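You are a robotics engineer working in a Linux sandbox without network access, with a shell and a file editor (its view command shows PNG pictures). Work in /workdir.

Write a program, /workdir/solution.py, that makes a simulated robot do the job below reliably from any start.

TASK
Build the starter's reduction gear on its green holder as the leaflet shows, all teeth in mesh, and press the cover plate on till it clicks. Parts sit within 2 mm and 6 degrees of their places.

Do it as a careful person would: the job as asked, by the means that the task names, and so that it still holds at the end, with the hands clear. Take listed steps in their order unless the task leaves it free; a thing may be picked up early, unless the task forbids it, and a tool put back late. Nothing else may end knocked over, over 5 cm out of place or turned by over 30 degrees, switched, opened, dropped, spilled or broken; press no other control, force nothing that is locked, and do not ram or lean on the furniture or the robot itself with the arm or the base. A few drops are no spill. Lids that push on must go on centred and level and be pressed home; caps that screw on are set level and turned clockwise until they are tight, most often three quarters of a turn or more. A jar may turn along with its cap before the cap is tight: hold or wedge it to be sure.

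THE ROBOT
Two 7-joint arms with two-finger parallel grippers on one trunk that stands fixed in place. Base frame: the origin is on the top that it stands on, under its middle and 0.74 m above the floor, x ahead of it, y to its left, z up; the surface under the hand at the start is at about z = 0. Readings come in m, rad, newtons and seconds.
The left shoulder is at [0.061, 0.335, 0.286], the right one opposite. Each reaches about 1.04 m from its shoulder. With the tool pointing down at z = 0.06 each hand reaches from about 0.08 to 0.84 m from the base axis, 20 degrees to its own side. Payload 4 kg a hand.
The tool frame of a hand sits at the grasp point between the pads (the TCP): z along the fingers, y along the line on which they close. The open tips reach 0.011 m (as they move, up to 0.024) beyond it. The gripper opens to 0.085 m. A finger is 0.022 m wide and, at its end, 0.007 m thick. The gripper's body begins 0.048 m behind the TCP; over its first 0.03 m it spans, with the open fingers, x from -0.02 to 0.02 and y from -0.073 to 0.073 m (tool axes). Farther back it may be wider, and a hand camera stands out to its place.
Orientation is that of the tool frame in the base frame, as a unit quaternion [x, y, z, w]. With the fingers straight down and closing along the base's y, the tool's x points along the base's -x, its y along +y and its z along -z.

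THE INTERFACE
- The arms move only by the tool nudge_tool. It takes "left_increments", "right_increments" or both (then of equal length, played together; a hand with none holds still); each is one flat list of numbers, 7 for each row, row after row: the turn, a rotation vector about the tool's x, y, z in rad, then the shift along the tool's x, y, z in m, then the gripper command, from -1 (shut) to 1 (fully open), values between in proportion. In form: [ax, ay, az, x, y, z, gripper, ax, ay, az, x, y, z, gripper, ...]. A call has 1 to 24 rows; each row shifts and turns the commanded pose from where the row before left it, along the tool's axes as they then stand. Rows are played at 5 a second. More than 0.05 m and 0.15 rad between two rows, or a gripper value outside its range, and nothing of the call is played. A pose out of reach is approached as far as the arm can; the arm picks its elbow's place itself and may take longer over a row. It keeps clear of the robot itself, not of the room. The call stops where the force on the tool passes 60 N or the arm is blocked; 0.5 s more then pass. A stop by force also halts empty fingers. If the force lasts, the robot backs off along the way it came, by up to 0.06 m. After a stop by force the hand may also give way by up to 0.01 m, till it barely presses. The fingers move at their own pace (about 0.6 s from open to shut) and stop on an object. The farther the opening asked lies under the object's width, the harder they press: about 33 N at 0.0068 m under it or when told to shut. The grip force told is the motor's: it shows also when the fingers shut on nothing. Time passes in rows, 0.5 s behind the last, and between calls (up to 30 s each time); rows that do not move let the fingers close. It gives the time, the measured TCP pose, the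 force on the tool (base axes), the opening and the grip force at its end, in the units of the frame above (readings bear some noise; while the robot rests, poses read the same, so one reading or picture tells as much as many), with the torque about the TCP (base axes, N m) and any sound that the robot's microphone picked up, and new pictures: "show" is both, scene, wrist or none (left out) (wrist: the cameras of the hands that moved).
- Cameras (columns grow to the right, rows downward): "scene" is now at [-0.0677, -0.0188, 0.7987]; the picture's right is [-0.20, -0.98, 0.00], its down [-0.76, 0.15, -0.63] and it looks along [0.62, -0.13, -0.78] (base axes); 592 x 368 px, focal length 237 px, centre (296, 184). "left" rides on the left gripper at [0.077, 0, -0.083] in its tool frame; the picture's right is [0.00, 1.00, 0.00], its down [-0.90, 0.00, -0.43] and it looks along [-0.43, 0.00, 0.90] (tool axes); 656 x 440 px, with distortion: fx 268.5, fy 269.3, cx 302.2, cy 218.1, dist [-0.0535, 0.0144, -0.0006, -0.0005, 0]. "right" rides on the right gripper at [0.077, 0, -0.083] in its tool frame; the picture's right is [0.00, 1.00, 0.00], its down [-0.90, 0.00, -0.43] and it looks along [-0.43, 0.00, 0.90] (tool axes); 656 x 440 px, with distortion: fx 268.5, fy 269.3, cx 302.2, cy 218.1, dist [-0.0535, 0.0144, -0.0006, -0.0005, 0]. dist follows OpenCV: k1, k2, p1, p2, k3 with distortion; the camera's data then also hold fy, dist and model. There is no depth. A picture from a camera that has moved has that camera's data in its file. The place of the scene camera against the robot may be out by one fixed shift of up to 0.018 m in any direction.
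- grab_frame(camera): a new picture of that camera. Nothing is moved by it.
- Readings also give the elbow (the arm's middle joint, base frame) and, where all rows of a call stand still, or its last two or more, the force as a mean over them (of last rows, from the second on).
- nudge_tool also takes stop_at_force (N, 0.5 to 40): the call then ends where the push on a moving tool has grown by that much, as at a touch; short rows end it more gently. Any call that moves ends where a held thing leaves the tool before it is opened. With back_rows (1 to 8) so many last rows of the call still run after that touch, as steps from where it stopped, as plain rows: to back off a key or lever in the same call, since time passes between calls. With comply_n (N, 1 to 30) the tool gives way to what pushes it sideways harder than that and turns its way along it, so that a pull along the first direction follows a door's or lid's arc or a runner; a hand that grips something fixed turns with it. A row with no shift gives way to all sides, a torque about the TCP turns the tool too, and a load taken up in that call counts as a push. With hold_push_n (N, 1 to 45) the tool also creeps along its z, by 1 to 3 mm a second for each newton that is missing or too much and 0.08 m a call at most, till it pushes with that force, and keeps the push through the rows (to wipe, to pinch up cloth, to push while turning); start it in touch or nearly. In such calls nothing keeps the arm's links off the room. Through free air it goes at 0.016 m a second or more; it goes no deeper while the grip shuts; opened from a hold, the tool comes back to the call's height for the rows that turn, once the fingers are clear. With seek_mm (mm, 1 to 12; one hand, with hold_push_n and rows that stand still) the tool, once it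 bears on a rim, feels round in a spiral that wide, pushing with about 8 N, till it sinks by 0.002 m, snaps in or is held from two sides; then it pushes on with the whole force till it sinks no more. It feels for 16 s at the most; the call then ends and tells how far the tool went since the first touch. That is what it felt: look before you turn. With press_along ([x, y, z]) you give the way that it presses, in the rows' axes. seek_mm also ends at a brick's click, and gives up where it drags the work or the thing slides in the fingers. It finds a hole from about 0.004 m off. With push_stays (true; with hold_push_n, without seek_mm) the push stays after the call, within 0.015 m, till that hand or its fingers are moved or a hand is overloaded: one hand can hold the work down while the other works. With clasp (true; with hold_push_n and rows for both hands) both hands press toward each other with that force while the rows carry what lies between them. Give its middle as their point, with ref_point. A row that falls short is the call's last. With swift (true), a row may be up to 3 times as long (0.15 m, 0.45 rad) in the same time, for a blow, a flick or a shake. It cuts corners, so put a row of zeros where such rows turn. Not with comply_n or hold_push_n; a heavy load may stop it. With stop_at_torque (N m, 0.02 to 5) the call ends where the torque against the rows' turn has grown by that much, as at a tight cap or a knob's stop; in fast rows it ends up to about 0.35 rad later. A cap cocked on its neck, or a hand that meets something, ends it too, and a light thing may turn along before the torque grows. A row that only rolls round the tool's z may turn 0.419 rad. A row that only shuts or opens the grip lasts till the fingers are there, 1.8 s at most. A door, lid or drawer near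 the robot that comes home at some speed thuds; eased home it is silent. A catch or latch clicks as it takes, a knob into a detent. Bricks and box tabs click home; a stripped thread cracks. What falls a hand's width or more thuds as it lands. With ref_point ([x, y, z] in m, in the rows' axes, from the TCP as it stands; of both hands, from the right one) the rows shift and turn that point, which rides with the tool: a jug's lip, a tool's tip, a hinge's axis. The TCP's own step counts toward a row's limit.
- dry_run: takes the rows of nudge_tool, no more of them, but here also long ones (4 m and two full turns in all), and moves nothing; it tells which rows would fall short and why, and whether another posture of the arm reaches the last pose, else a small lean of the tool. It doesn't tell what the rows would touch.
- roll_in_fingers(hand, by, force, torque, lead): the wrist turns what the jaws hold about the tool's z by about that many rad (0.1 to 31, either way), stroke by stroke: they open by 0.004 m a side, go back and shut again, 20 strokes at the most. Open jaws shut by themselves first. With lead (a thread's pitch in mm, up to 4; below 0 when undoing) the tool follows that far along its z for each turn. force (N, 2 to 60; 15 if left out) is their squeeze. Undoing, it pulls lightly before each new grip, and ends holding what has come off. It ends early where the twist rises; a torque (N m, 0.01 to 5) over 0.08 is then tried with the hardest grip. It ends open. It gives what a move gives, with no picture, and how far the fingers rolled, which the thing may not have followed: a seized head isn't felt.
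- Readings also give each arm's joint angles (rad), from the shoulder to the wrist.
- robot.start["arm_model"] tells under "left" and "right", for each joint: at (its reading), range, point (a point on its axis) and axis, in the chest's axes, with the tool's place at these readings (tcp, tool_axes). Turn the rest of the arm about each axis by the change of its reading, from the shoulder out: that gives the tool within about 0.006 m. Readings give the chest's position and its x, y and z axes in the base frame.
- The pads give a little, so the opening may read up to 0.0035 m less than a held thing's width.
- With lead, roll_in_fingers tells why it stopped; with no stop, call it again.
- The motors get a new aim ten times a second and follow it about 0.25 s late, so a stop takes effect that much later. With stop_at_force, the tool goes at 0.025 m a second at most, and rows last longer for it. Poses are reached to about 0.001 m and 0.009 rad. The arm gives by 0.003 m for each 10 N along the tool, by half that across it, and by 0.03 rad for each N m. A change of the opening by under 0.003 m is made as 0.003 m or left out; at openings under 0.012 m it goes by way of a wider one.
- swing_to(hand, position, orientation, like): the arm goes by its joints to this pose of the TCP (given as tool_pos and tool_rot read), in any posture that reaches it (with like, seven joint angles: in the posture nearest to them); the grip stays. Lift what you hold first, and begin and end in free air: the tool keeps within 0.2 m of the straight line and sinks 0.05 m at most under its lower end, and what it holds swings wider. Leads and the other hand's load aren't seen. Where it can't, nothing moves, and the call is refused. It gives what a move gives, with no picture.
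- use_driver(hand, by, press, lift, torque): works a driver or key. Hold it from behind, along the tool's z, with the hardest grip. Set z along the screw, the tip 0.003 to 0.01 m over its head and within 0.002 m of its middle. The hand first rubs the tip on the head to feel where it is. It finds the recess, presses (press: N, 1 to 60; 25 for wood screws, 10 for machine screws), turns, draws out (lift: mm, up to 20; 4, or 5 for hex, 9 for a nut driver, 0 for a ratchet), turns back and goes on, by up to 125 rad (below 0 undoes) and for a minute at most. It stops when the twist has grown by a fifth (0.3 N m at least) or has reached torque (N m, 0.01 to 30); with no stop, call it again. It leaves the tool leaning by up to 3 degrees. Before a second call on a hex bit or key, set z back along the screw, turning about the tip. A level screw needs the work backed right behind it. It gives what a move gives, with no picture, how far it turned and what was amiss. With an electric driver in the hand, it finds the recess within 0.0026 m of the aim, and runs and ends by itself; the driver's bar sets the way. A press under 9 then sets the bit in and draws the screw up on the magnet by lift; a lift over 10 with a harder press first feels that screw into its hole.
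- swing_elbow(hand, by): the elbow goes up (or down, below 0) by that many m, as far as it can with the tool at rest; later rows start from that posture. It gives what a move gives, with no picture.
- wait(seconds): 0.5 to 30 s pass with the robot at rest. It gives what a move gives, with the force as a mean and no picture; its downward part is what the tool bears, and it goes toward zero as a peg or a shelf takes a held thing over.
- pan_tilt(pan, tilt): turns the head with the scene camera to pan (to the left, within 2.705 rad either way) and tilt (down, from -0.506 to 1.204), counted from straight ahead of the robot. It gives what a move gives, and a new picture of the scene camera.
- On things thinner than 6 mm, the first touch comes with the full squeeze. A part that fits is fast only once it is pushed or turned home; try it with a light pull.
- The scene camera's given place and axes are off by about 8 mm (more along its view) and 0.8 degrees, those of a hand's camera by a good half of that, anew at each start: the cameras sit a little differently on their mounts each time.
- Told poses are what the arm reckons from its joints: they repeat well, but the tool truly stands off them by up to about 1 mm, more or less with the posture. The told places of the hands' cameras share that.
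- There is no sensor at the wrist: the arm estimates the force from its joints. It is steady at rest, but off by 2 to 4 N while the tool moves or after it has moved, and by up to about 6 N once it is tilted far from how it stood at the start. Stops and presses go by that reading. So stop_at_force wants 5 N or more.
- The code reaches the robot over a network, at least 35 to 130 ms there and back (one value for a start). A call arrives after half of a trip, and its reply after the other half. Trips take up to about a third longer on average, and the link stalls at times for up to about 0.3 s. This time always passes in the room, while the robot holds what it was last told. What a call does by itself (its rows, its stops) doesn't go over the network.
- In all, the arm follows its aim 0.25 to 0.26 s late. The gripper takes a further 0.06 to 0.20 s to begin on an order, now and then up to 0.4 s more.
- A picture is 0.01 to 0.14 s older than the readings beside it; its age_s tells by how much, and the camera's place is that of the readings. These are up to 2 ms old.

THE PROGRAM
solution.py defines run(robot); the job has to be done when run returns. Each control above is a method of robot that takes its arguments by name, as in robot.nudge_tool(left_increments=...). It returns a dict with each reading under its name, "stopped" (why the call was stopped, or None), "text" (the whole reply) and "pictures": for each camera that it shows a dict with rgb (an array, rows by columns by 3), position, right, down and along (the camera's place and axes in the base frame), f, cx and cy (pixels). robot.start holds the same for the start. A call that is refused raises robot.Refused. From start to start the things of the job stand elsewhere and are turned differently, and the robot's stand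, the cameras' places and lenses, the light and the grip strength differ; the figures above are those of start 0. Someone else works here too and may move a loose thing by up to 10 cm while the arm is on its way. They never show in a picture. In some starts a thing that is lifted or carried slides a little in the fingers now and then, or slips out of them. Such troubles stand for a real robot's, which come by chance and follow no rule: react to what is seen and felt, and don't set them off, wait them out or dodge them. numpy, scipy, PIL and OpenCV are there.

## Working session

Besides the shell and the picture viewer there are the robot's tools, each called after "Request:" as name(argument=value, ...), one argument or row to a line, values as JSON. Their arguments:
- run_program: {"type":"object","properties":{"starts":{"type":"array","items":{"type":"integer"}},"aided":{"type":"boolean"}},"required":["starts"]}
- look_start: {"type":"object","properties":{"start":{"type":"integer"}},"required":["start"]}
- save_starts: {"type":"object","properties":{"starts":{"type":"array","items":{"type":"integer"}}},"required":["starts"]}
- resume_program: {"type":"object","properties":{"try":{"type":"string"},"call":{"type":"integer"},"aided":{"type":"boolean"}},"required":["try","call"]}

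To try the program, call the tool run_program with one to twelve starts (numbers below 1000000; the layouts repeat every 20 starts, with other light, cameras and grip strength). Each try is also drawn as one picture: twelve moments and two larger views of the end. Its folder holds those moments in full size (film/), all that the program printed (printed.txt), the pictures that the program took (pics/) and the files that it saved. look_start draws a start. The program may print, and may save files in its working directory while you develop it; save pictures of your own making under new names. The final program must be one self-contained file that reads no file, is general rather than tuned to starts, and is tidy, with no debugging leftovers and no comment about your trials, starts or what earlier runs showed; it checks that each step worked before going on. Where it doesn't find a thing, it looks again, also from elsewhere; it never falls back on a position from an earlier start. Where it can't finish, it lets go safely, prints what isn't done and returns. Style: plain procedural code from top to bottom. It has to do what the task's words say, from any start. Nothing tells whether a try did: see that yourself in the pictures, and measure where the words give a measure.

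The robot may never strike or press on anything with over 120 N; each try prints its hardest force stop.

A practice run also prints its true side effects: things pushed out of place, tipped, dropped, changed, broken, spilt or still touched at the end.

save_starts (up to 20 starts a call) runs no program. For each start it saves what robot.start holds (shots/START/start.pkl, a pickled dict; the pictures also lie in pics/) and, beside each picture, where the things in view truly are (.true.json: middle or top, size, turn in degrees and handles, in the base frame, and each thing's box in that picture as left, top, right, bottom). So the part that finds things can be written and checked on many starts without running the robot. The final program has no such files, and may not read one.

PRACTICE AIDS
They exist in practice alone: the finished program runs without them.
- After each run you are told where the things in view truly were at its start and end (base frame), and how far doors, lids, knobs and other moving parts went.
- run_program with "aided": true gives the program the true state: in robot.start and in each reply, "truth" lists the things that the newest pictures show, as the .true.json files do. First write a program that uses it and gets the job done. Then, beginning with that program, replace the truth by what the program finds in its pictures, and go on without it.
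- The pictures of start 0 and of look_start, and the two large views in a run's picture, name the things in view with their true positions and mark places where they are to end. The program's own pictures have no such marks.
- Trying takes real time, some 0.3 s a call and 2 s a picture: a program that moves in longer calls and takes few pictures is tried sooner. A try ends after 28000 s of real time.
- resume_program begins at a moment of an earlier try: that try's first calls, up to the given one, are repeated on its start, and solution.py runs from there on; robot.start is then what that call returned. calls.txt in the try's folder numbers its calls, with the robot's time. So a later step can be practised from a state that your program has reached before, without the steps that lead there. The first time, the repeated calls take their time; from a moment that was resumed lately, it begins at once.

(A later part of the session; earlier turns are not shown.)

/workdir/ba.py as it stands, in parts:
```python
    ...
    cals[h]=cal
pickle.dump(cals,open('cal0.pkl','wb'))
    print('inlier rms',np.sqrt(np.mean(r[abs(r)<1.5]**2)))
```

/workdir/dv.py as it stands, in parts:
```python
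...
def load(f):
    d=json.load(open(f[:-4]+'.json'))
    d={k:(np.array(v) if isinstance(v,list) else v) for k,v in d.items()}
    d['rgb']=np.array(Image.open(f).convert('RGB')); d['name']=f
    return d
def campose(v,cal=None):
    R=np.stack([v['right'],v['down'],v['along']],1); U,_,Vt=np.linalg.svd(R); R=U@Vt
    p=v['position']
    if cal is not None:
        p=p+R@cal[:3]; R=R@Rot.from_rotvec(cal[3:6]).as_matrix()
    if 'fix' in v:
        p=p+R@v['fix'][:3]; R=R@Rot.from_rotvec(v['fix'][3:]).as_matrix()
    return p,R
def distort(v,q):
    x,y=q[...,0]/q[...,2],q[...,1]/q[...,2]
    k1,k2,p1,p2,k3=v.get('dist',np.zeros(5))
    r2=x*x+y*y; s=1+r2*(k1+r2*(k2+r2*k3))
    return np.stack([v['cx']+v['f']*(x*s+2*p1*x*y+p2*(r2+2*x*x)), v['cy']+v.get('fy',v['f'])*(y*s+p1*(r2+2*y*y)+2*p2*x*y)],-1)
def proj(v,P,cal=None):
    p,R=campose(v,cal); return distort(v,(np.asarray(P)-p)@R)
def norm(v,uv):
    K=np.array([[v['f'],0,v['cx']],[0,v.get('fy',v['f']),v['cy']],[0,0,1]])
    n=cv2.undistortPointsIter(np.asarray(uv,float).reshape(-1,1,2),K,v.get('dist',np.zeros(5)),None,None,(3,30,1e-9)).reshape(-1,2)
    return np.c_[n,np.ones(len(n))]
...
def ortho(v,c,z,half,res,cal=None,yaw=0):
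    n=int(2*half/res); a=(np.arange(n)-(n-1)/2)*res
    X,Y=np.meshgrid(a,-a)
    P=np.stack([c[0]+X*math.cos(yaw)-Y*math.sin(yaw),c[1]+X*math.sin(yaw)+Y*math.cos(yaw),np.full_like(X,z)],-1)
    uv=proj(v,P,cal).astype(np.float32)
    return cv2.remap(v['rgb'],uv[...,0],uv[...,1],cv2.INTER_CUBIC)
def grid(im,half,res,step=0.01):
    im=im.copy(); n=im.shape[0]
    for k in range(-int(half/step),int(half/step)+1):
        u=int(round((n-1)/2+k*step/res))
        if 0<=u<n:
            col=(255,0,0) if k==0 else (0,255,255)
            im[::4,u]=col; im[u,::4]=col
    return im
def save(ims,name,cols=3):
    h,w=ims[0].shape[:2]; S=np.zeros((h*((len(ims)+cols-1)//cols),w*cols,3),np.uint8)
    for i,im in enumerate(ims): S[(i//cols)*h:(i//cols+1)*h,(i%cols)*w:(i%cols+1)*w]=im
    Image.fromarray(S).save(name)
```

View /workdir/pics/a.png

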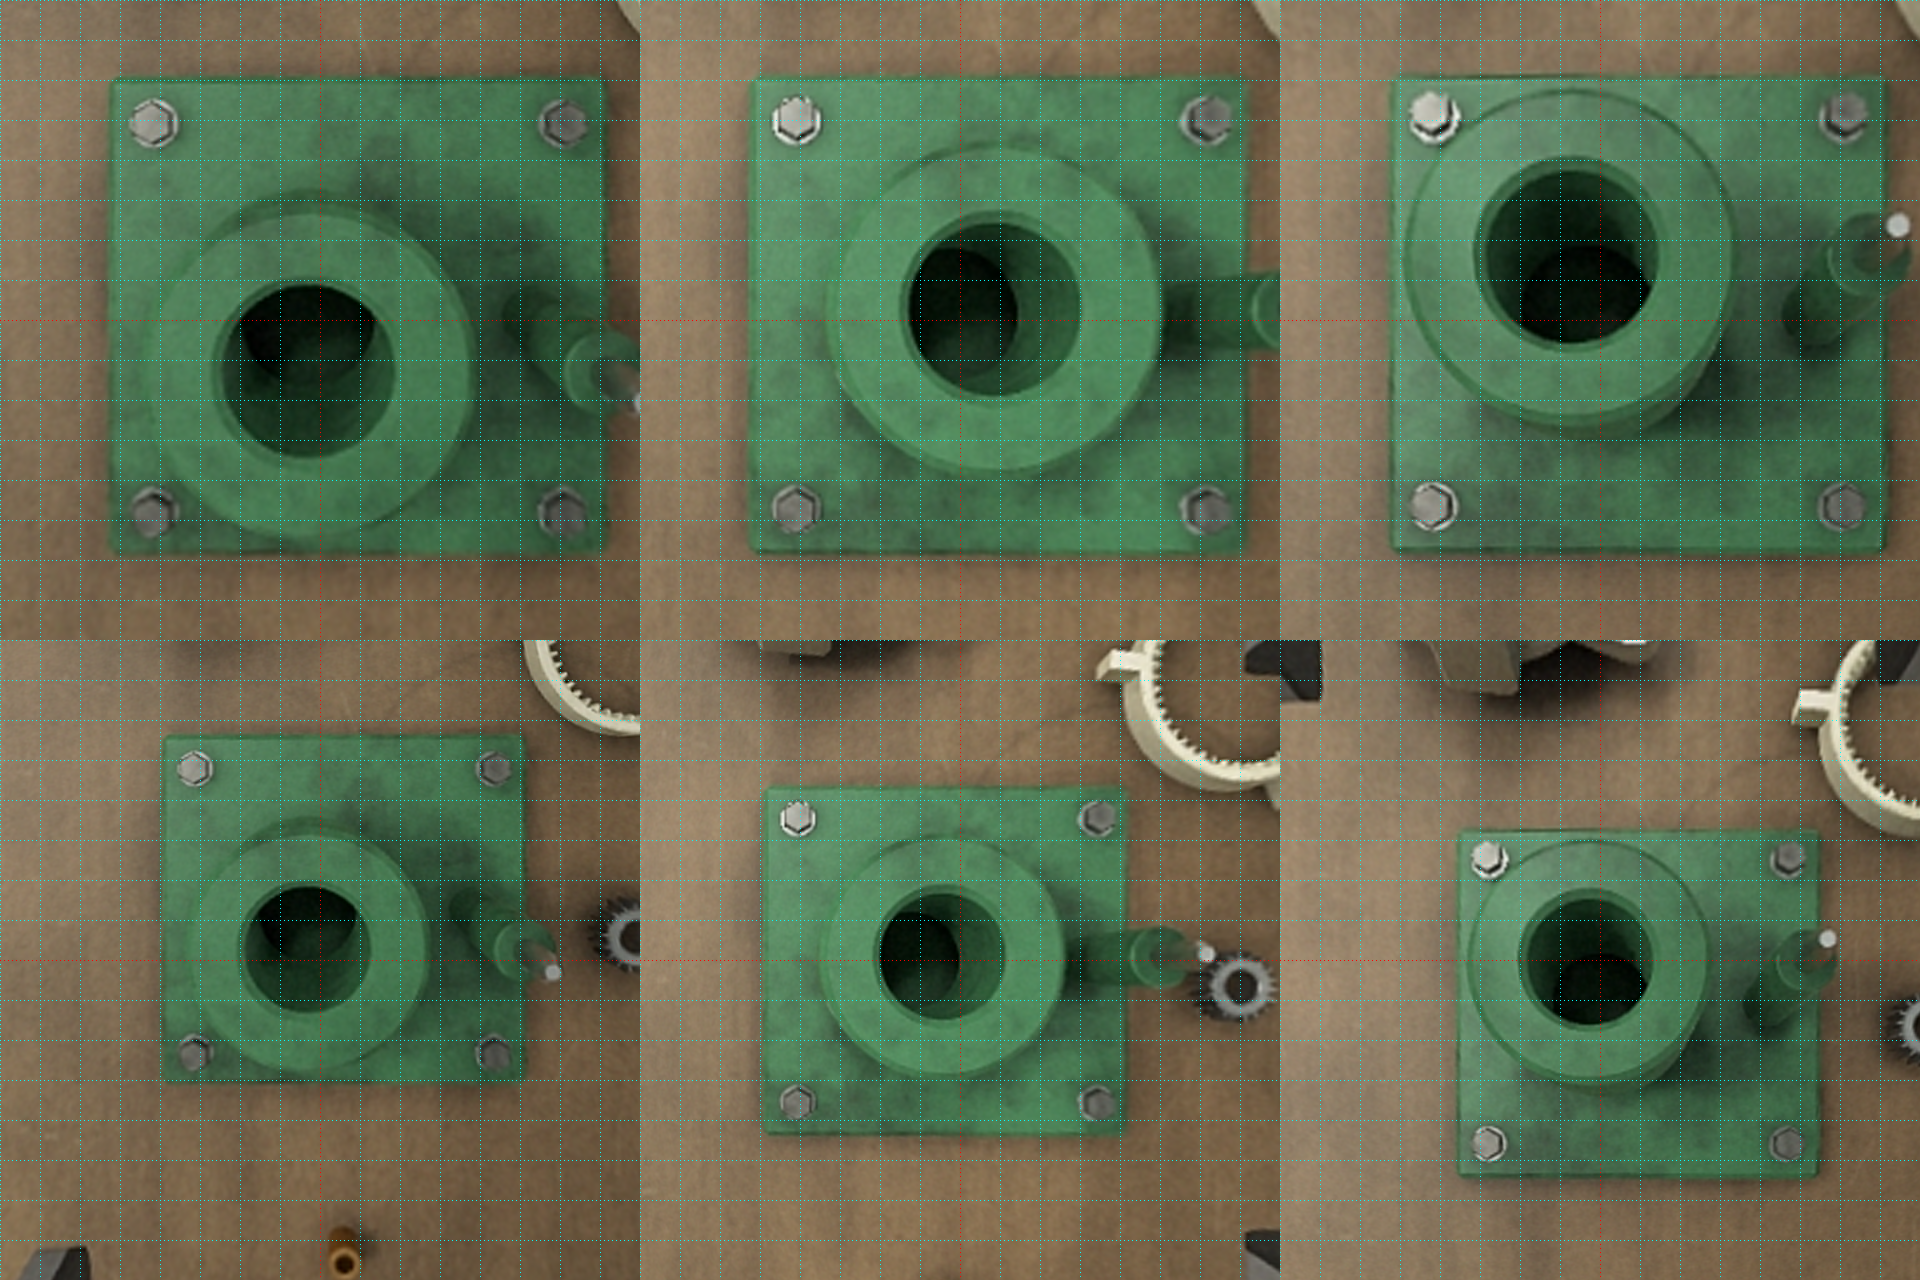

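```bash
cd /workdir; sed -i '$d' ba.py; cat >> dv.py <<'E'
def circle(r,z,n=48,c=(0,0),a0=0,a1=2*math.pi):
    a=a0+(np.arange(n)+0.5)/n*(a1-a0)
    return np.c_[c[0]+r*np.cos(a),c[1]+r*np.sin(a),np.full(n,z),-np.sin(a),np.cos(a),np.zeros(n)]
def line(a,b,n=8):
    a,b=np.array(a,float),np.array(b,float); s=((np.arange(n)+0.5)/n)[:,None]
    return np.c_[a+s*(b-a),np.tile((b-a)/np.linalg.norm(b-a),(n,1))]
def put(E,x,y,yaw,z=0):
    R=Rot.from_euler('z',yaw).as_matrix()
    return np.c_[E[:,:3]@R.T+[x,y,z],E[:,3:]@R.T]
def seek(v,uv,nrm,reach):
    if 'img' not in v: v['img']=cv2.GaussianBlur(np.sqrt(v['rgb'].astype(np.float32)+8)*16,(0,0),0.6)
    s=np.arange(-reach-0.5,reach+0.51,0.25); tan=np.c_[-nrm[:,1],nrm[:,0]]
    pr=0
    for t in (-0.8,0,0.8):
        q=(uv[:,None]+t*tan[:,None]+s[None,:,None]*nrm[:,None]).astype(np.float32)
        pr=pr+cv2.remap(v['img'],q[...,0],q[...,1],cv2.INTER_CUBIC,borderMode=cv2.BORDER_REPLICATE)/3
    g=np.linalg.norm(pr[:,4:]-pr[:,:-4],axis=2); s=s[2:-2]
    pk=(g[:,1:-1]>=g[:,2:])&(g[:,1:-1]>g[:,:-2])
    k=np.argmax(pk*g[:,1:-1]*np.exp(-0.5*(s[1:-1]/(0.7*reach))**2),1)+1; i=np.arange(len(k))
    a,b,c=g[i,k-1],g[i,k],g[i,k+1]
    off=s[k]+0.25*np.clip(0.5*(a-c)/np.minimum(a-2*b+c,-1e-6),-1,1)
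    H,W=v['rgb'].shape[:2]
    ok=pk[i,k-1]&(uv[:,0]>3)&(uv[:,0]<W-4)&(uv[:,1]>3)&(uv[:,1]<H-4)
    return off,ok*np.clip(b/12,0,1)
def fit(V,f,x,reaches=(4,3,2,1.5,1.5),prior=None,verbose=False):
    x=np.array(x,float); x0=x.copy()
    for reach in reaches:
        obs=[]
        for v,(E,cal) in zip(V,f(x)):
            uv=proj(v,E[:,:3],cal); t=proj(v,E[:,:3]+1e-4*E[:,3:6],cal)-uv; t/=np.linalg.norm(t,axis=1)[:,None]
            n=np.c_[t[:,1],-t[:,0]]; off,w=seek(v,uv,n,reach); obs.append((uv+off[:,None]*n,n,w))
        def res(x):
            r=[w*np.sum((proj(v,E[:,:3],cal)-q)*n,1) for v,(E,cal),(q,n,w) in zip(V,f(x),obs)]
            if prior is not None: r.append((x-x0)/prior*0.3)
            return np.concatenate(r)
        s=least_squares(res,x,loss='cauchy',f_scale=0.25*reach,x_scale=0.001,max_nfev=8); x=s.x
    r=res(x); w=np.concatenate([o[2] for o in obs]); r=r[:len(w)]
    if verbose: print('rms',np.sqrt(np.mean(r[w>0.5]**2)),'med',np.median(abs(r[w>0.5])),'good',np.mean(w>0.5))
    return x
def overlay(v,E,cal=None,zoom=4,size=None,col=(255,0,0)):
    uv=proj(v,E[:,:3],cal); c=(uv.max(0)+uv.min(0))/2
    half=size/zoom/2 if size else (uv.max(0)-uv.min(0)).max()/2+8
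    n=size or 480; z=n/(2*half)
    M=np.array([[z,0,(half-c[0])*z],[0,z,(half-c[1])*z]])
    im=cv2.warpAffine(v['rgb'],M,(n,n),flags=cv2.INTER_CUBIC)
    for q in (uv+half-c)*z: cv2.circle(im,(int(q[0]*16),int(q[1]*16)),16,col,-1,cv2.LINE_AA,4)
    return im
def L(n,run='007'): return load(glob.glob(f'runs/{run}*/pics/{n:03d}_*.png')[0])
E
cat > m2.py <<'E'
from dv import *
cal=pickle.load(open('cal0.pkl','rb'))
def holder(d):
    x0,x1,w,zb,zt,rb,ro,rc,px,pz,pr=d
    return np.vstack([line((x0,-w,zb),(x1,-w,zb),16),line((x1,-w,zb),(x1,w,zb),16),line((x1,w,zb),(x0,w,zb),16),line((x0,w,zb),(x0,-w,zb),16),circle(rb,zt-(rc-rb)),circle(ro,zt),circle(pr,pz,12,(px,0))])
d0=[-0.0495,0.0745,0.059,0.006,0.060,0.0158,0.030,0.0173,0.052,0.098,0.0017]
VR=[L(n) for n in (2,4,5,6,8,9,13,10,12)]; VL=[L(n) for n in (45,46,48,49,50,52,53,28)]
# pin tip
for n in (2,5,8,10,12): 
    pass
for V,h in ((VR,'right'),(VL,'left')):
    x=np.r_[0.357,-0.0385,0,cal[h],d0]
    f=lambda x:[(put(holder(x[9:]),*x[:3]),x[3:9])]*len(V)
    x=fit(V,f,x,prior=np.r_[0.01,0.01,0.1,[0.01]*6,[0.002]*7,0.00001,0.002,0.01,0.001],verbose=True,reaches=(4,3,2,2,1.5,1.5))
    print(np.round(x*1000,2))
    save([overlay(v,*f(x)[0]) for v in V[::2][:3]+V[-2:]+V[1:2]],f'pics/{h}.png')
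E
python3 m2.py
```

```text
rms 0.41790627296309496 med 0.18888446610619072 good 0.8798449612403101
[357.02 -39.06  11.16  -4.15   2.76  -5.56   7.23   9.87  -1.43 -50.32
  74.26  60.42   5.91  62.1   16.42  30.18  18.13  52.39  96.83   2.34]
rms 0.37570830397237487 med 0.1894153009552615 good 0.842296511627907
[356.72 -39.08   3.43   6.29  -2.54   0.64  -1.51  -5.55  -2.11 -49.93
  75.1   60.07   6.07  62.18  16.19  30.04  18.    53.4   97.68   1.47]
```

View /workdir/pics/right.png

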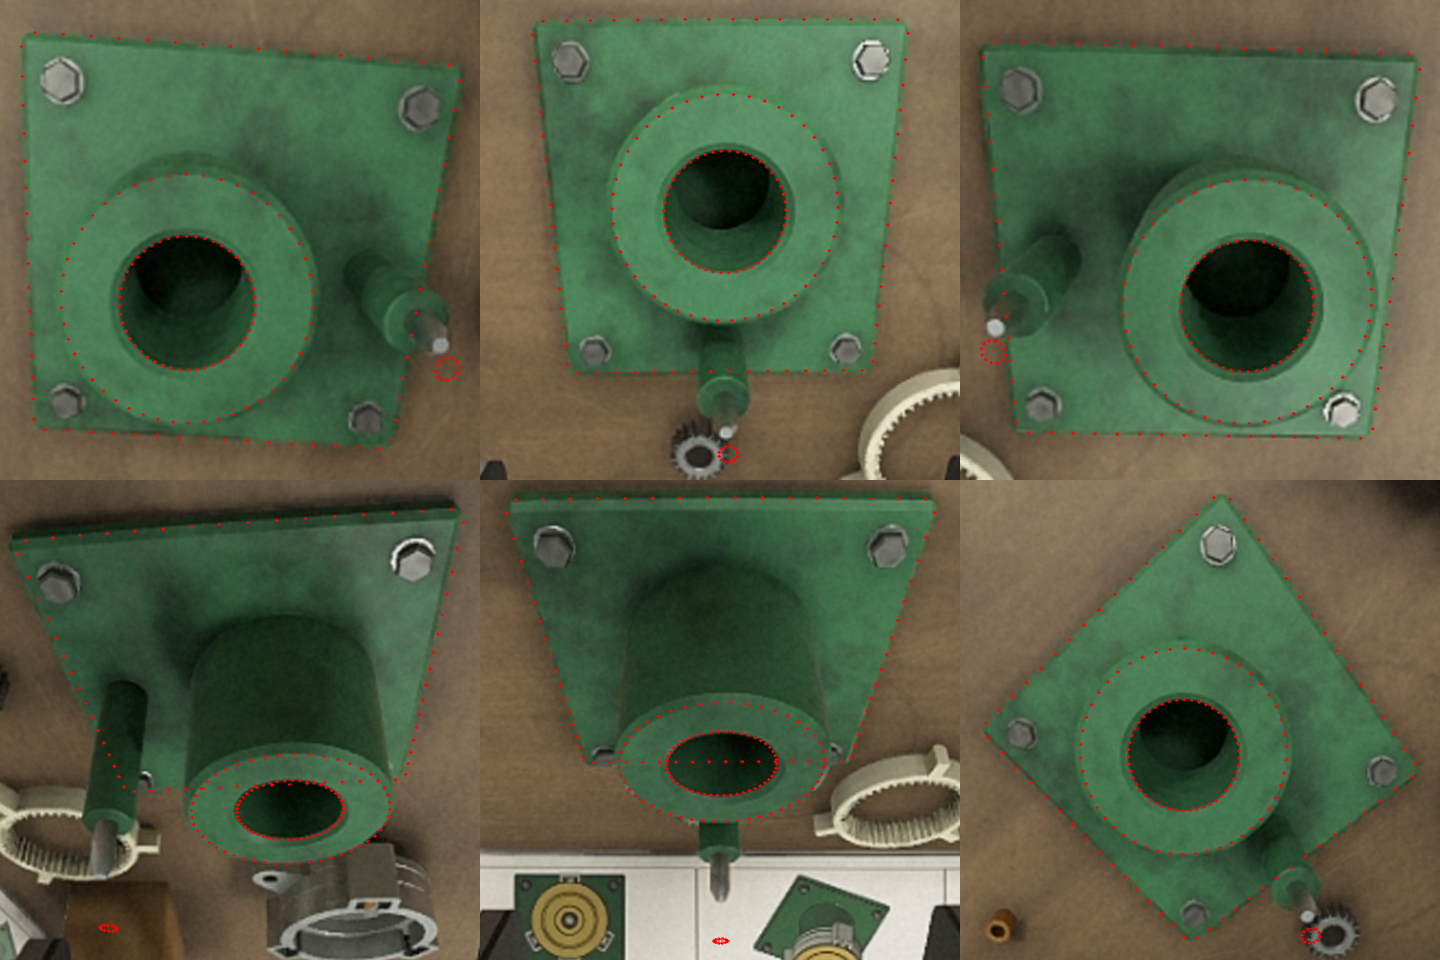

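```bash
cd /workdir; cat >> dv.py <<'E'
CAMP=np.array([0.077,0,-0.083])
def toolview(v):
    "the same picture with the nominal camera expressed in the tool frame"
    w=dict(v); a=0.4455
    w['position']=CAMP; w['right']=np.array([0,1.,0]); w['along']=np.array([-math.sin(a),0,math.cos(a)]); w['down']=np.cross(w['along'],w['right'])
    return w
def bright(im,g=0.55): return (255*(im/255.)**g).astype(np.uint8)
E
cat > m3.py <<'E'
from dv import *
cal=pickle.load(open('cal0.pkl','rb'))
# nominal camera in tool frame, from the starts
A=[]
for s in range(20):
    d=pickle.load(open(f'shots/{s}/start.pkl','rb'))
    for h in ('left','right'):
        m=d['arm_model'][h]; v=d['pictures'][h]
        R=Rot.from_quat(d[h+'_tool_rot']).as_matrix()
        A.append(np.r_[R.T@(v['position']-d[h+'_tool_pos']),R.T@v['along'],R.T@v['right'],v['f'],v['cx'],v['cy'],v['dist'][0],v['rgb'].shape[:2]])
A=np.array(A); np.set_printoptions(suppress=True,precision=5,linewidth=150); print(A.mean(0),A.std(0),A.min(0),A.max(0),sep='\n')
ims=[]
for n,h in ((15,'right'),(40,'left')):
    v=toolview(L(n)); v['rgb']=bright(v['rgb'])
    for s in (-1,1):
        y=s*0.0425
        E=np.vstack([line((0.011,y,-0.0265),(0.011,y,0.011),20),line((-0.011,y,-0.0265),(-0.011,y,0.011),20),line((-0.011,y,0.011),(0.011,y,0.011),12),line((0.011,y,0.011),(0.011,y+s*0.007,0.011),5)])
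        ims.append(overlay(v,E,cal[h]))
save(ims,'pics/a.png',4)
E
python3 m3.py
```

```text
[  0.07684   0.00001  -0.08296  -0.43011  -0.00008   0.90279  -0.00015   1.        0.00002 268.5     302.2     218.1      -0.0535  440.
 656.     ]
[0.00063 0.00052 0.00049 0.0008  0.00083 0.00039 0.00104 0.      0.0009  0.      0.      0.      0.      0.      0.     ]
[  0.07573  -0.0011   -0.08365  -0.4318   -0.00176   0.902    -0.002     1.       -0.0021  268.5     302.2     218.1      -0.0535  440.
 656.     ]
[  0.078     0.0009   -0.0806   -0.42839   0.00156   0.90356   0.0025    1.        0.002   268.5     302.2     218.1      -0.0535  440.
 656.     ]
```

View /workdir/pics/a.png

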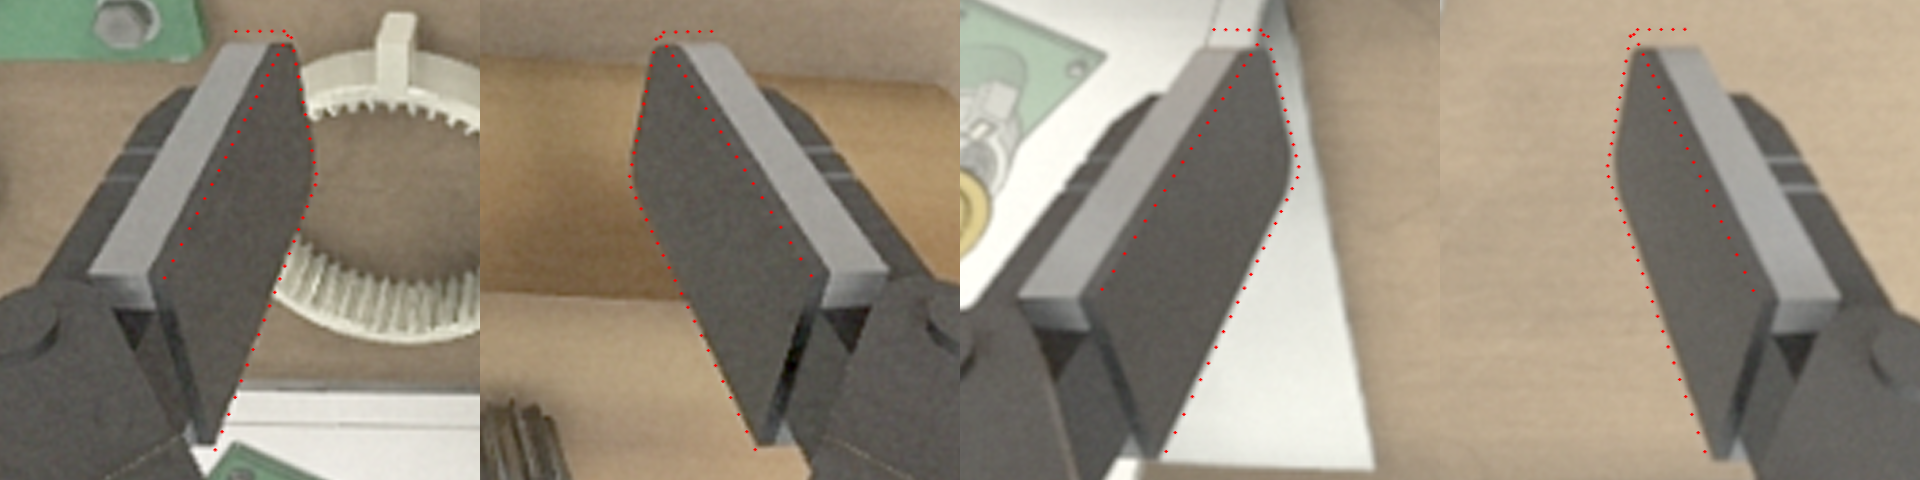

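```bash
cd /workdir; cat > m4.py <<'E'
from dv import *
import re
np.set_printoptions(suppress=True,precision=2,linewidth=150)
lines=[l for l in open(glob.glob('runs/007*/printed.txt')[0]) if l.startswith('move')]
fs=sorted(glob.glob('runs/007*/pics/*.png'))[3:]
del lines[0]; del lines[17]; fs=[f for f in fs if '026' not in f]
a=math.asin(0.4301)
Rc=np.stack([[0,1,0],np.cross([-math.sin(a),0,math.cos(a)],[0,1,0]),[-math.sin(a),0,math.cos(a)]],1)
for l,f in list(zip(lines,fs))[::2]:
    g=re.findall(r'\[([^\]]*)\]',l); p=np.array(g[0].split(),float)+np.array(g[1].split(),float)/1000
    v=load(f); c,R=campose(v); T=R@Rc.T
    print(f[-13:],T.T@(c-p)*1000)
cal=pickle.load(open('cal0.pkl','rb'))
ims=[]
for n in (16,17):
    ims.append(grid(ortho(L(n),(0.328,0.108),0.044,0.07,0.00016,cal['right'],math.radians(-125)),0.07,0.00016))
save(ims,'pics/a.png',2)
E
python3 m4.py
```

```text
002_right.png [ 77.05  -0.41 -82.88]
005_right.png [ 77.69   0.13 -82.91]
008_right.png [ 76.43   0.65 -82.67]
010_right.png [ 76.76   0.49 -82.68]
013_right.png [ 77.29   0.47 -82.79]
016_right.png [ 77.11   0.54 -82.77]
019_right.png [ 76.54   0.42 -82.94]
021_right.png [ 77.68   0.23 -83.44]
024_right.png [ 77.51   0.42 -82.7 ]
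/030_left.png [ 77.38  -0.33 -83.38]
/032_left.png [ 77.5   -0.11 -83.29]
/035_left.png [ 76.86   0.87 -83.49]
/038_left.png [ 77.25  -0.27 -83.06]
/041_left.png [ 76.57   0.55 -83.44]
/045_left.png [ 77.16  -0.35 -83.59]
/048_left.png [ 77.27   0.15 -83.17]
/050_left.png [ 76.77   0.89 -83.15]
/053_left.png [ 76.81   0.55 -83.38]
```

View /workdir/pics/a.png

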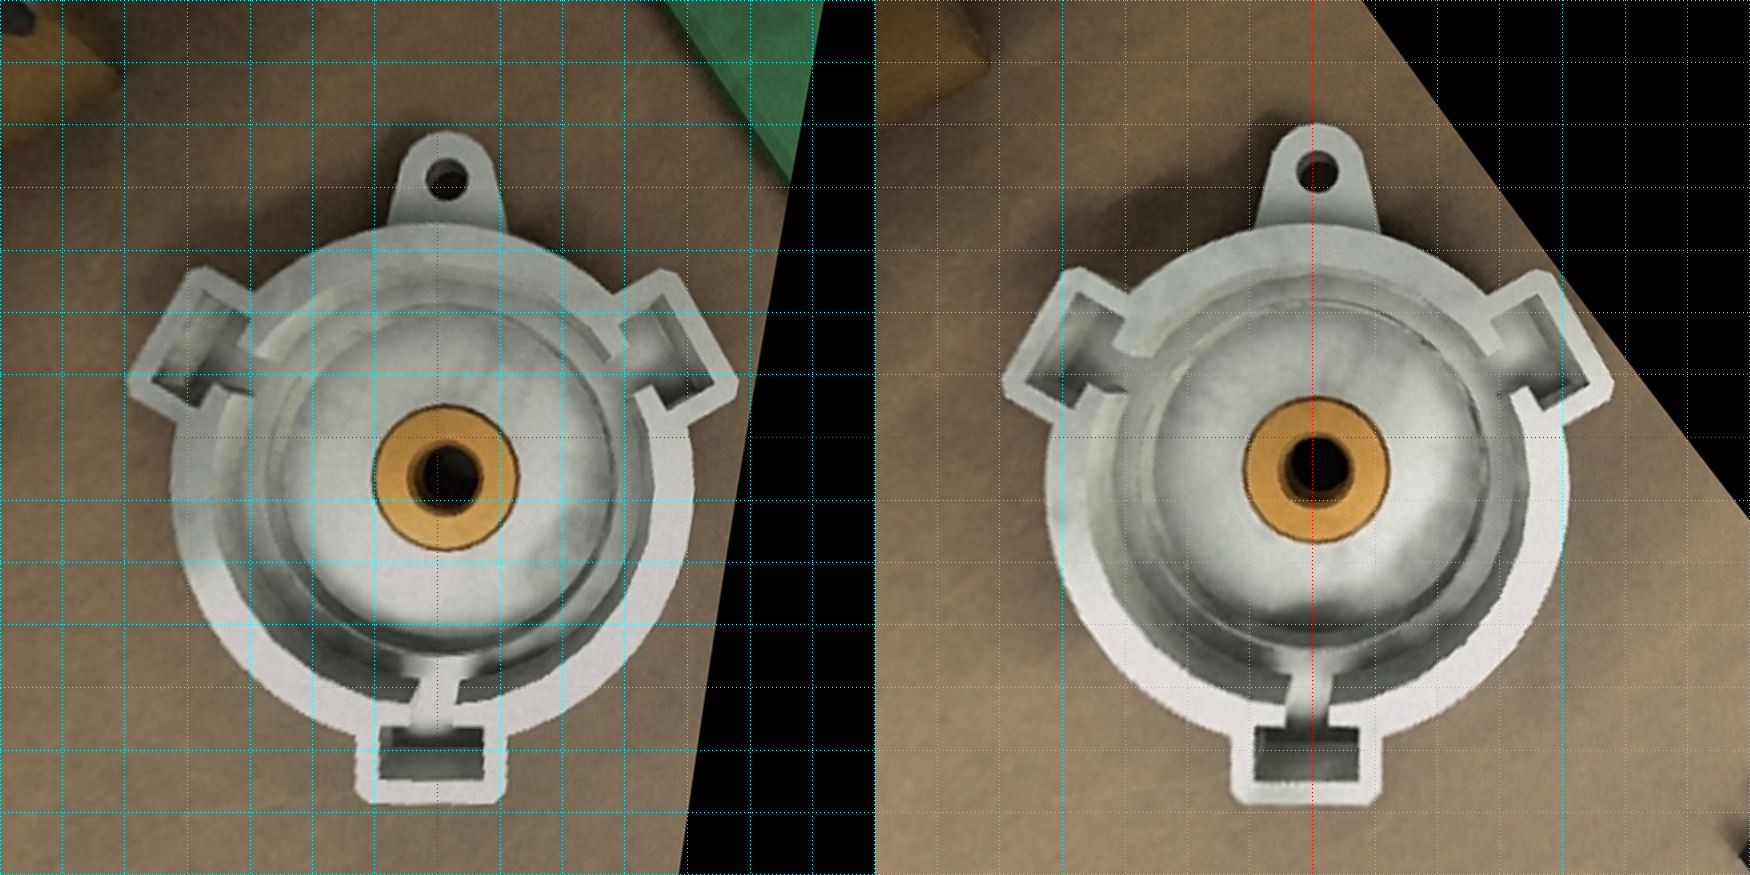

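```bash
cd /workdir; cat > m5.py <<'E'
from dv import *
np.set_printoptions(suppress=True,precision=2,linewidth=150)
cal=pickle.load(open('cal0.pkl','rb'))
def case(d):
    zt,ro,ri,p0,p1,pw,h1,hw,sw,rb,zb,rh,ze,eh,er,eo=d
    E=[]
    for k in range(3):
        a=math.pi+k*2*math.pi/3
        P=np.vstack([circle(ro,zt,16,a0=0.33,a1=2.094-0.33),circle(ri,zt,16,a0=0.16,a1=2.094-0.16),
          line((p1,-pw*.8,zt),(p1,pw*.8,zt),5),line((h1,-hw*.75,zt),(h1,hw*.75,zt),6)]+
          [q for s in (-1,1) for q in (line((p0+.001,s*pw,zt),(p1-.001,s*pw,zt),3),line((0.042,s*hw,zt),(h1-.002,s*hw,zt),3),line((p0,s*0.0045,zt),(p0,s*0.0075,zt),2),line((0.036,s*sw,zt),(0.0385,s*sw,zt),2))])
        E.append(put(P,0,0,a))
    return np.vstack(E+[circle(rb,zb,24),circle(rh,zb,16),circle(er,ze,12,(eh,0)),circle(eo,ze,8,(eh,0),-1.2,1.2)])
d0=[0.044,0.042,0.0353,0.039,0.0474,0.0083,0.0512,0.012,0.0035,0.0138,0.022,0.0068,0.022,0.052,0.004,0.009]
V=[L(n) for n in (15,16,17,19,5,13)]+[L(n,'004') for n in (58,61)]
c,s=math.cos(math.radians(-125)),math.sin(math.radians(-125))
x=np.r_[0.328-0.0008*c+0.0073*s,0.108-0.0008*s-0.0073*c,math.radians(-35),d0,np.zeros(6*len(V))]
f=lambda x:[(put(case(x[3:19]),*x[:3]),cal['right']+x[19+6*i:25+6*i]) for i in range(len(V))]
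x=fit(V,f,x,prior=np.r_[0.01,0.01,0.1,[0.002]*16,([0.00005]*3+[0.0002]*3)*len(V)],verbose=True,reaches=(4,3,2,2,1.5,1.5))
print(x[:19]*1000); print(x[19:].reshape(-1,6)*1000)
save([overlay(v,*e) for v,e in list(zip(V,f(x)))[1:8:3]]+[overlay(L(n),*f(x)[0]) for n in (20,21,23)],'pics/a.png')
def crop(v,P,half,cal,n=360,g=0.6):
    c=proj(v,np.array(P),cal); z=n/(2*half)
    return bright(cv2.warpAffine(v['rgb'],np.array([[z,0,(half-c[0])*z],[0,z,(half-c[1])*z]]),(n,n),flags=cv2.INTER_LANCZOS4),g)
R,Lf=cal['right'],cal['left']
ims=[crop(L(n,'004'),(0.26,-0.311,0.007),32,R,g=0.45) for n in (19,23,35)]+[crop(L(17),(0.201,0.079,0.007),25,R,g=0.45),crop(L(10),(0.227,-0.09,0.007),25,R,g=.45)]
ims+=[crop(L(n,'004'),(0.243,-0.255,0.007),42,R) for n in (19,23,35)]+[crop(L(38,'004'),(0.322,-0.183,0.007),22,R),crop(L(19,'004'),(0.322,-0.183,0.007),22,R)]
ims+=[crop(L(n),(0.463,0.144,0.08),48,Lf) for n in (32,34,35)]+[crop(L(n),(0.504,0.296,0.065),70,Lf) for n in (38,41)]
save(ims,'pics/b.png',5)
E
python3 m5.py
```

```text
rms 0.2561916791034768 med 0.1179561634183875 good 0.9171686746987951
[ 322.17  113.07 -614.43   43.42   42.13   35.55   38.7    47.5     8.4    51.2    12.15    3.5    13.97   21.17    6.09   21.4    54.24    3.68
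   10.52]
[[ 0.15 -0.26 -0.05  0.07  0.05 -0.02]
 [ 0.02 -0.07 -0.04  0.1   0.05 -0.1 ]
 [-0.04 -0.11  0.01  0.1  -0.06 -0.04]
 [-0.27  0.51  0.   -0.   -0.04 -0.03]
 [-0.01 -0.   -0.01  1.64 -2.95  0.03]
 [ 0.02 -0.01  0.02  0.08 -1.64  0.06]
 [-0.29  0.03  0.   -0.04 -0.06 -0.01]
 [-0.14 -0.42  0.32  0.06 -0.06  0.04]]
```

View /workdir/pics/a.png

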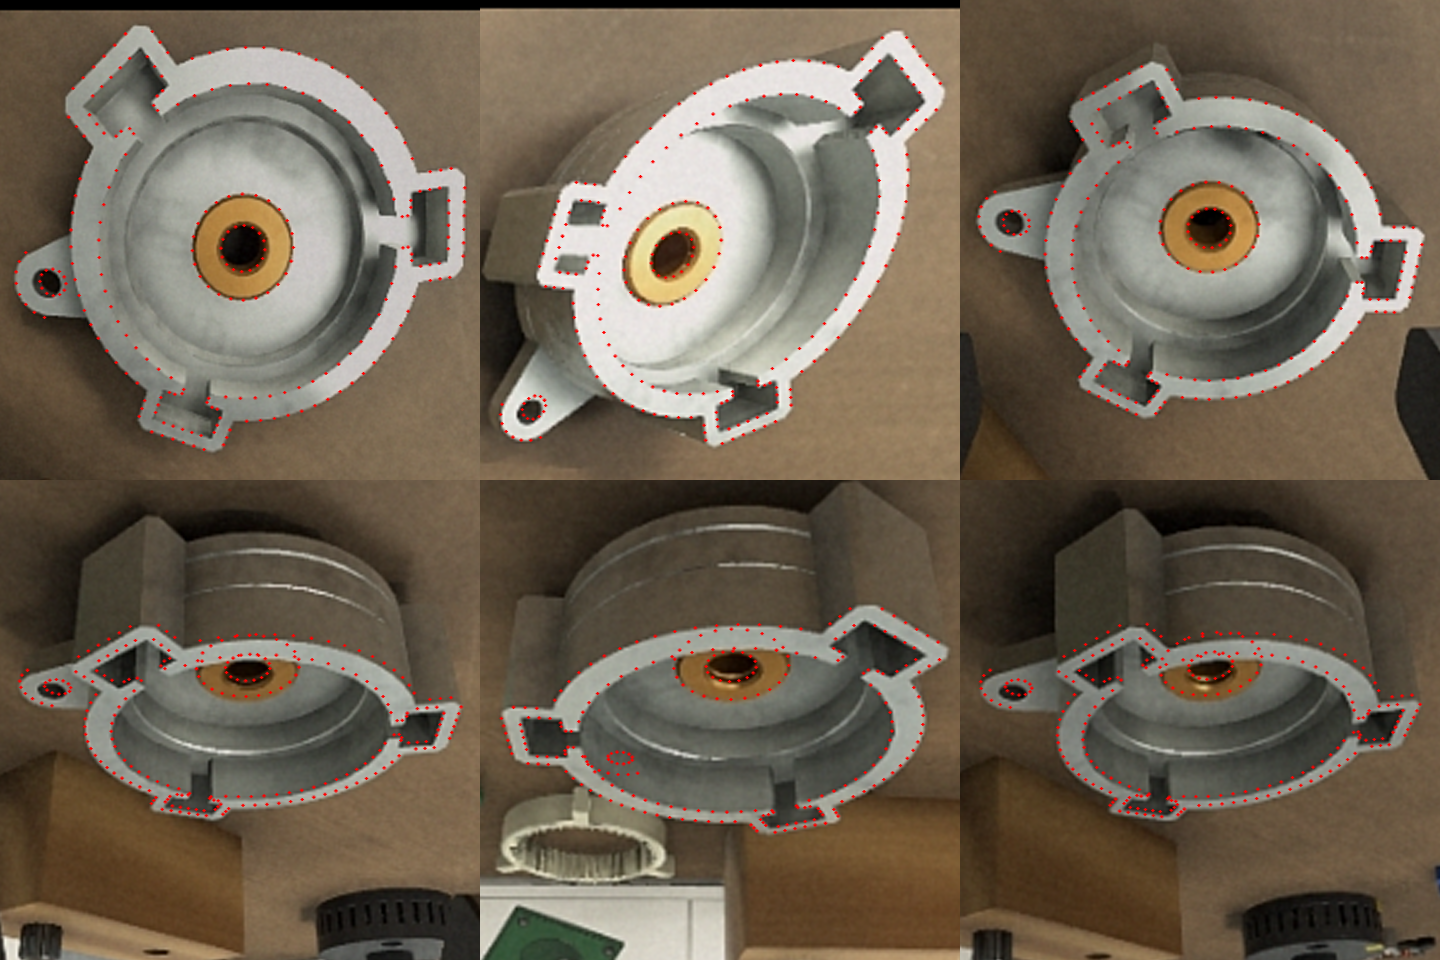

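View /workdir/pics/b.png

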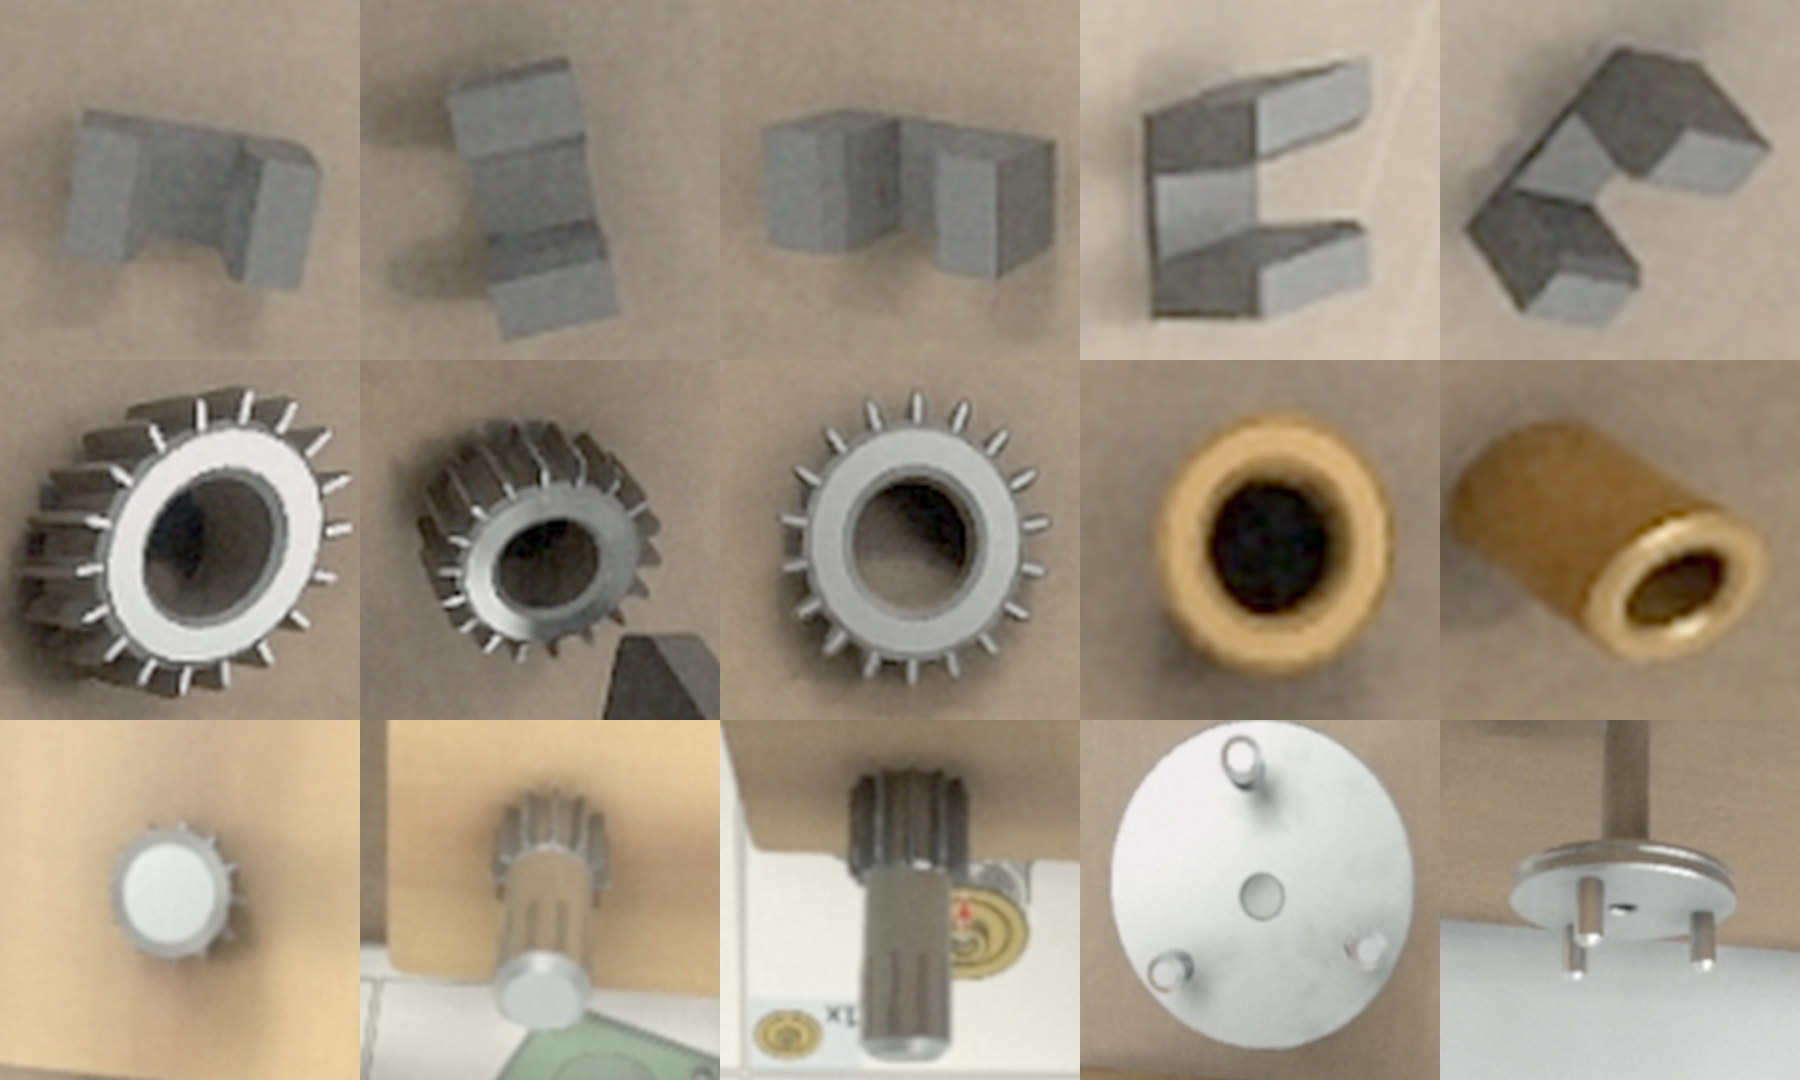

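```bash
cd /workdir; cat > mod.py <<'E'
from dv import *
np.set_printoptions(suppress=True,precision=2,linewidth=170)
def holder(d):
    x0,x1,w,zb,zt,rb,ro,rc,px,pz,pr=d
    return np.vstack([line((x0,-w,zb),(x1,-w,zb),16),line((x1,-w,zb),(x1,w,zb),16),line((x1,w,zb),(x0,w,zb),16),line((x0,w,zb),(x0,-w,zb),16),circle(rb,zt-(rc-rb)),circle(ro,zt),circle(pr,pz,12,(px,0))])
H0=[-0.050,0.0746,0.060,0.006,0.062,0.0163,0.030,0.018,0.054,0.085,0.0017]
def case(d):
    zt,ro,ri,p0,p1,pw,h1,hw,sw,rb,zb,rh,ze,eh,er,eo=d
    E=[]
    for k in range(3):
        a=math.pi+k*2*math.pi/3
        P=np.vstack([circle(ro,zt,16,a0=0.33,a1=2.094-0.33),circle(ri,zt,16,a0=0.16,a1=2.094-0.16),
          line((p1,-pw*.8,zt),(p1,pw*.8,zt),5),line((h1,-hw*.75,zt),(h1,hw*.75,zt),6)]+
          [q for s in (-1,1) for q in (line((p0+.001,s*pw,zt),(p1-.001,s*pw,zt),3),line((0.042,s*hw,zt),(h1-.002,s*hw,zt),3),line((p0,s*0.0045,zt),(p0,s*0.0075,zt),2),line((0.036,s*sw,zt),(0.0385,s*sw,zt),2))])
        E.append(put(P,0,0,a))
    return np.vstack(E+[circle(rb,zb,24),circle(rh,zb,16),circle(er,ze,12,(eh,0)),circle(eo,ze,8,(eh,0),-1.2,1.2)])
K0=np.array([43.42,42.13,35.55,38.7,47.5,8.4,51.2,12.15,3.5,13.97,21.17,6.09,21.4,54.24,3.68,10.52])/1000
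def fingers(d):
    w,y0,y1,y2,z1,z0,z2=d
    return np.vstack([q for s in (-1,1) for q in (line((-w,s*y0,-0.021),(-w,s*y0,0.007),10),line((-0.008,s*y0,z1),(0.008,s*y0,z1),8),line((w,s*y1,-0.024),(w,s*y1,0.008),10),line((w,s*y2,-0.024),(w,s*y2,0.008),10),line((w,s*(y1+0.001),z0),(w,s*(y2-0.001),z0),5),line((w,s*(y1+0.001),z2),(w,s*(y2-0.001),z2),5))])
F0=[0.011,0.0425,0.0438,0.0495,0.011,-0.0265,0.0095]
E
sed -i 's/a=0.4455/a=0.4446/' dv.py
cat > m6.py <<'E'
from mod import *
import dv
cal=pickle.load(open('cal0.pkl','rb'))
R4=lambda n:L(n,'004')
VH={'right':[L(n) for n in (2,4,5,6,8,9,13,10,12,24)]+[R4(n) for n in (50,54)],'left':[L(n) for n in (45,46,48,49,50,52,53,28)]+[load('shots/0/pics/000_left.png')]}
VK={'right':[L(n) for n in (15,16,17,19,5,13,20,21)]+[R4(n) for n in (58,61)],'left':[L(n) for n in (32,49,50)]}
VF={'right':[toolview(R4(n)) for n in (19,23,42,46)],'left':[toolview(L(n)) for n in (45,46,41,43)]}
V=[];tag=[]
for h in VH:
    for k,W in zip('HKF',(VH,VK,VF)):
        V+=W[h]; tag+=[(h,k)]*len(W[h])
old=dv.proj
def proj2(v,P,cal=None):
    p,R=campose(v,cal); q=(np.asarray(P)-p)@R
    q=q*[1+cal[6],1+cal[6],1]
    return distort(v,q)+cal[7:9]*268
dv.proj=proj2
def f(x):
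    c={'right':x[0:9],'left':x[9:18]}
    E={'F':fingers(x[53:60])}
    for h,o in (('right',np.zeros(3)),('left',x[60:63])):
        E[h,'H']=put(holder(x[24:35]),x[18]+o[0],x[19]+o[1],x[20],o[2]+x[35]); E[h,'K']=put(case(x[37:53]),x[21]+o[0],x[22]+o[1],x[23],o[2]+x[35]); E[h,'F']=E['F']
    return [(E[t],c[t[0]]) for t in tag]
for lens in (1e-6,0.02):
    x=np.r_[cal['right'],0,0,0,cal['left'],0,0,0,0.357,-0.039,0,0.32217,0.11307,-0.6144,H0,0,0,K0,F0,0,0,0]
    pr=np.r_[[0.01]*6,[lens]*3,[0.01]*6,[lens]*3,[0.01]*6,[0.002]*7,1e-6,[0.002]*3,0.002,1,1e-6,[0.002]*15,[0.002]*7,[0.002]*3]
    x[37]=0.044
    x=fit(V,f,x,prior=pr,verbose=True,reaches=(4,3,2,2,1.5,1.5))
    print('R',x[:9]*1000,'\nL',x[9:18]*1000,'\npose',x[18:24]*1000,x[35]*1000,'\nH',x[24:35]*1000,'\nK',x[37:53]*1000,'\nF',x[53:60]*1000,'\nleft off',x[60:]*1000)
    pickle.dump({'right':x[:9],'left':x[9:18]},open(f'cal1_{lens}.pkl','wb'))
E
time python3 m6.py
```

```text
rms 0.4191626072750794 med 0.22505531923430203 good 0.9159774189313378
R [-3.81  2.15 -4.34  5.37  5.81  8.98  0.   -0.    0.  ] 
L [ 6.44 -2.47  1.73  0.86 -6.94 -0.94 -0.   -0.   -0.  ] 
pose [ 357.09  -39.06    0.58  322.18  113.05 -612.54] 0.3167060382754811 
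H [-49.9   75.07  59.88   6.07  61.86  16.24  29.94  18.    55.97  79.75   1.82] 
K [44.   42.05 35.43 38.61 47.32  8.31 51.05 12.14  3.42 13.96 21.88  6.07 22.21 55.94  3.79  8.97] 
F [ 11.    42.84  44.25  49.44  12.11 -25.5    8.49] 
left off [-0.35 -0.03 -0.84]
rms 0.41678244370185524 med 0.21449860364112533 good 0.919522121570172
R [-3.92  2.09 -3.85  8.12  3.47  8.62 -2.39 -3.38 -2.86] 
L [ 6.35 -2.84  2.38  5.93 -7.7  -0.95 -4.6  -1.53 -8.55] 
pose [ 357.07  -39.04    0.62  322.18  113.04 -612.81] 0.203253475110679 
H [-49.99  75.15  60.02   5.96  61.89  16.24  29.95  18.    55.95  79.74   1.83] 
K [44.   42.05 35.43 38.61 47.33  8.31 51.07 12.14  3.42 13.97 21.99  6.07 22.35 55.94  3.8   8.96] 
F [ 10.87  42.72  44.26  49.46  12.05 -25.09   8.72] 
left off [-0.3  -0.05 -0.22]
real	0m58.097s
user	1m11.755s
sys	0m0.690s
```

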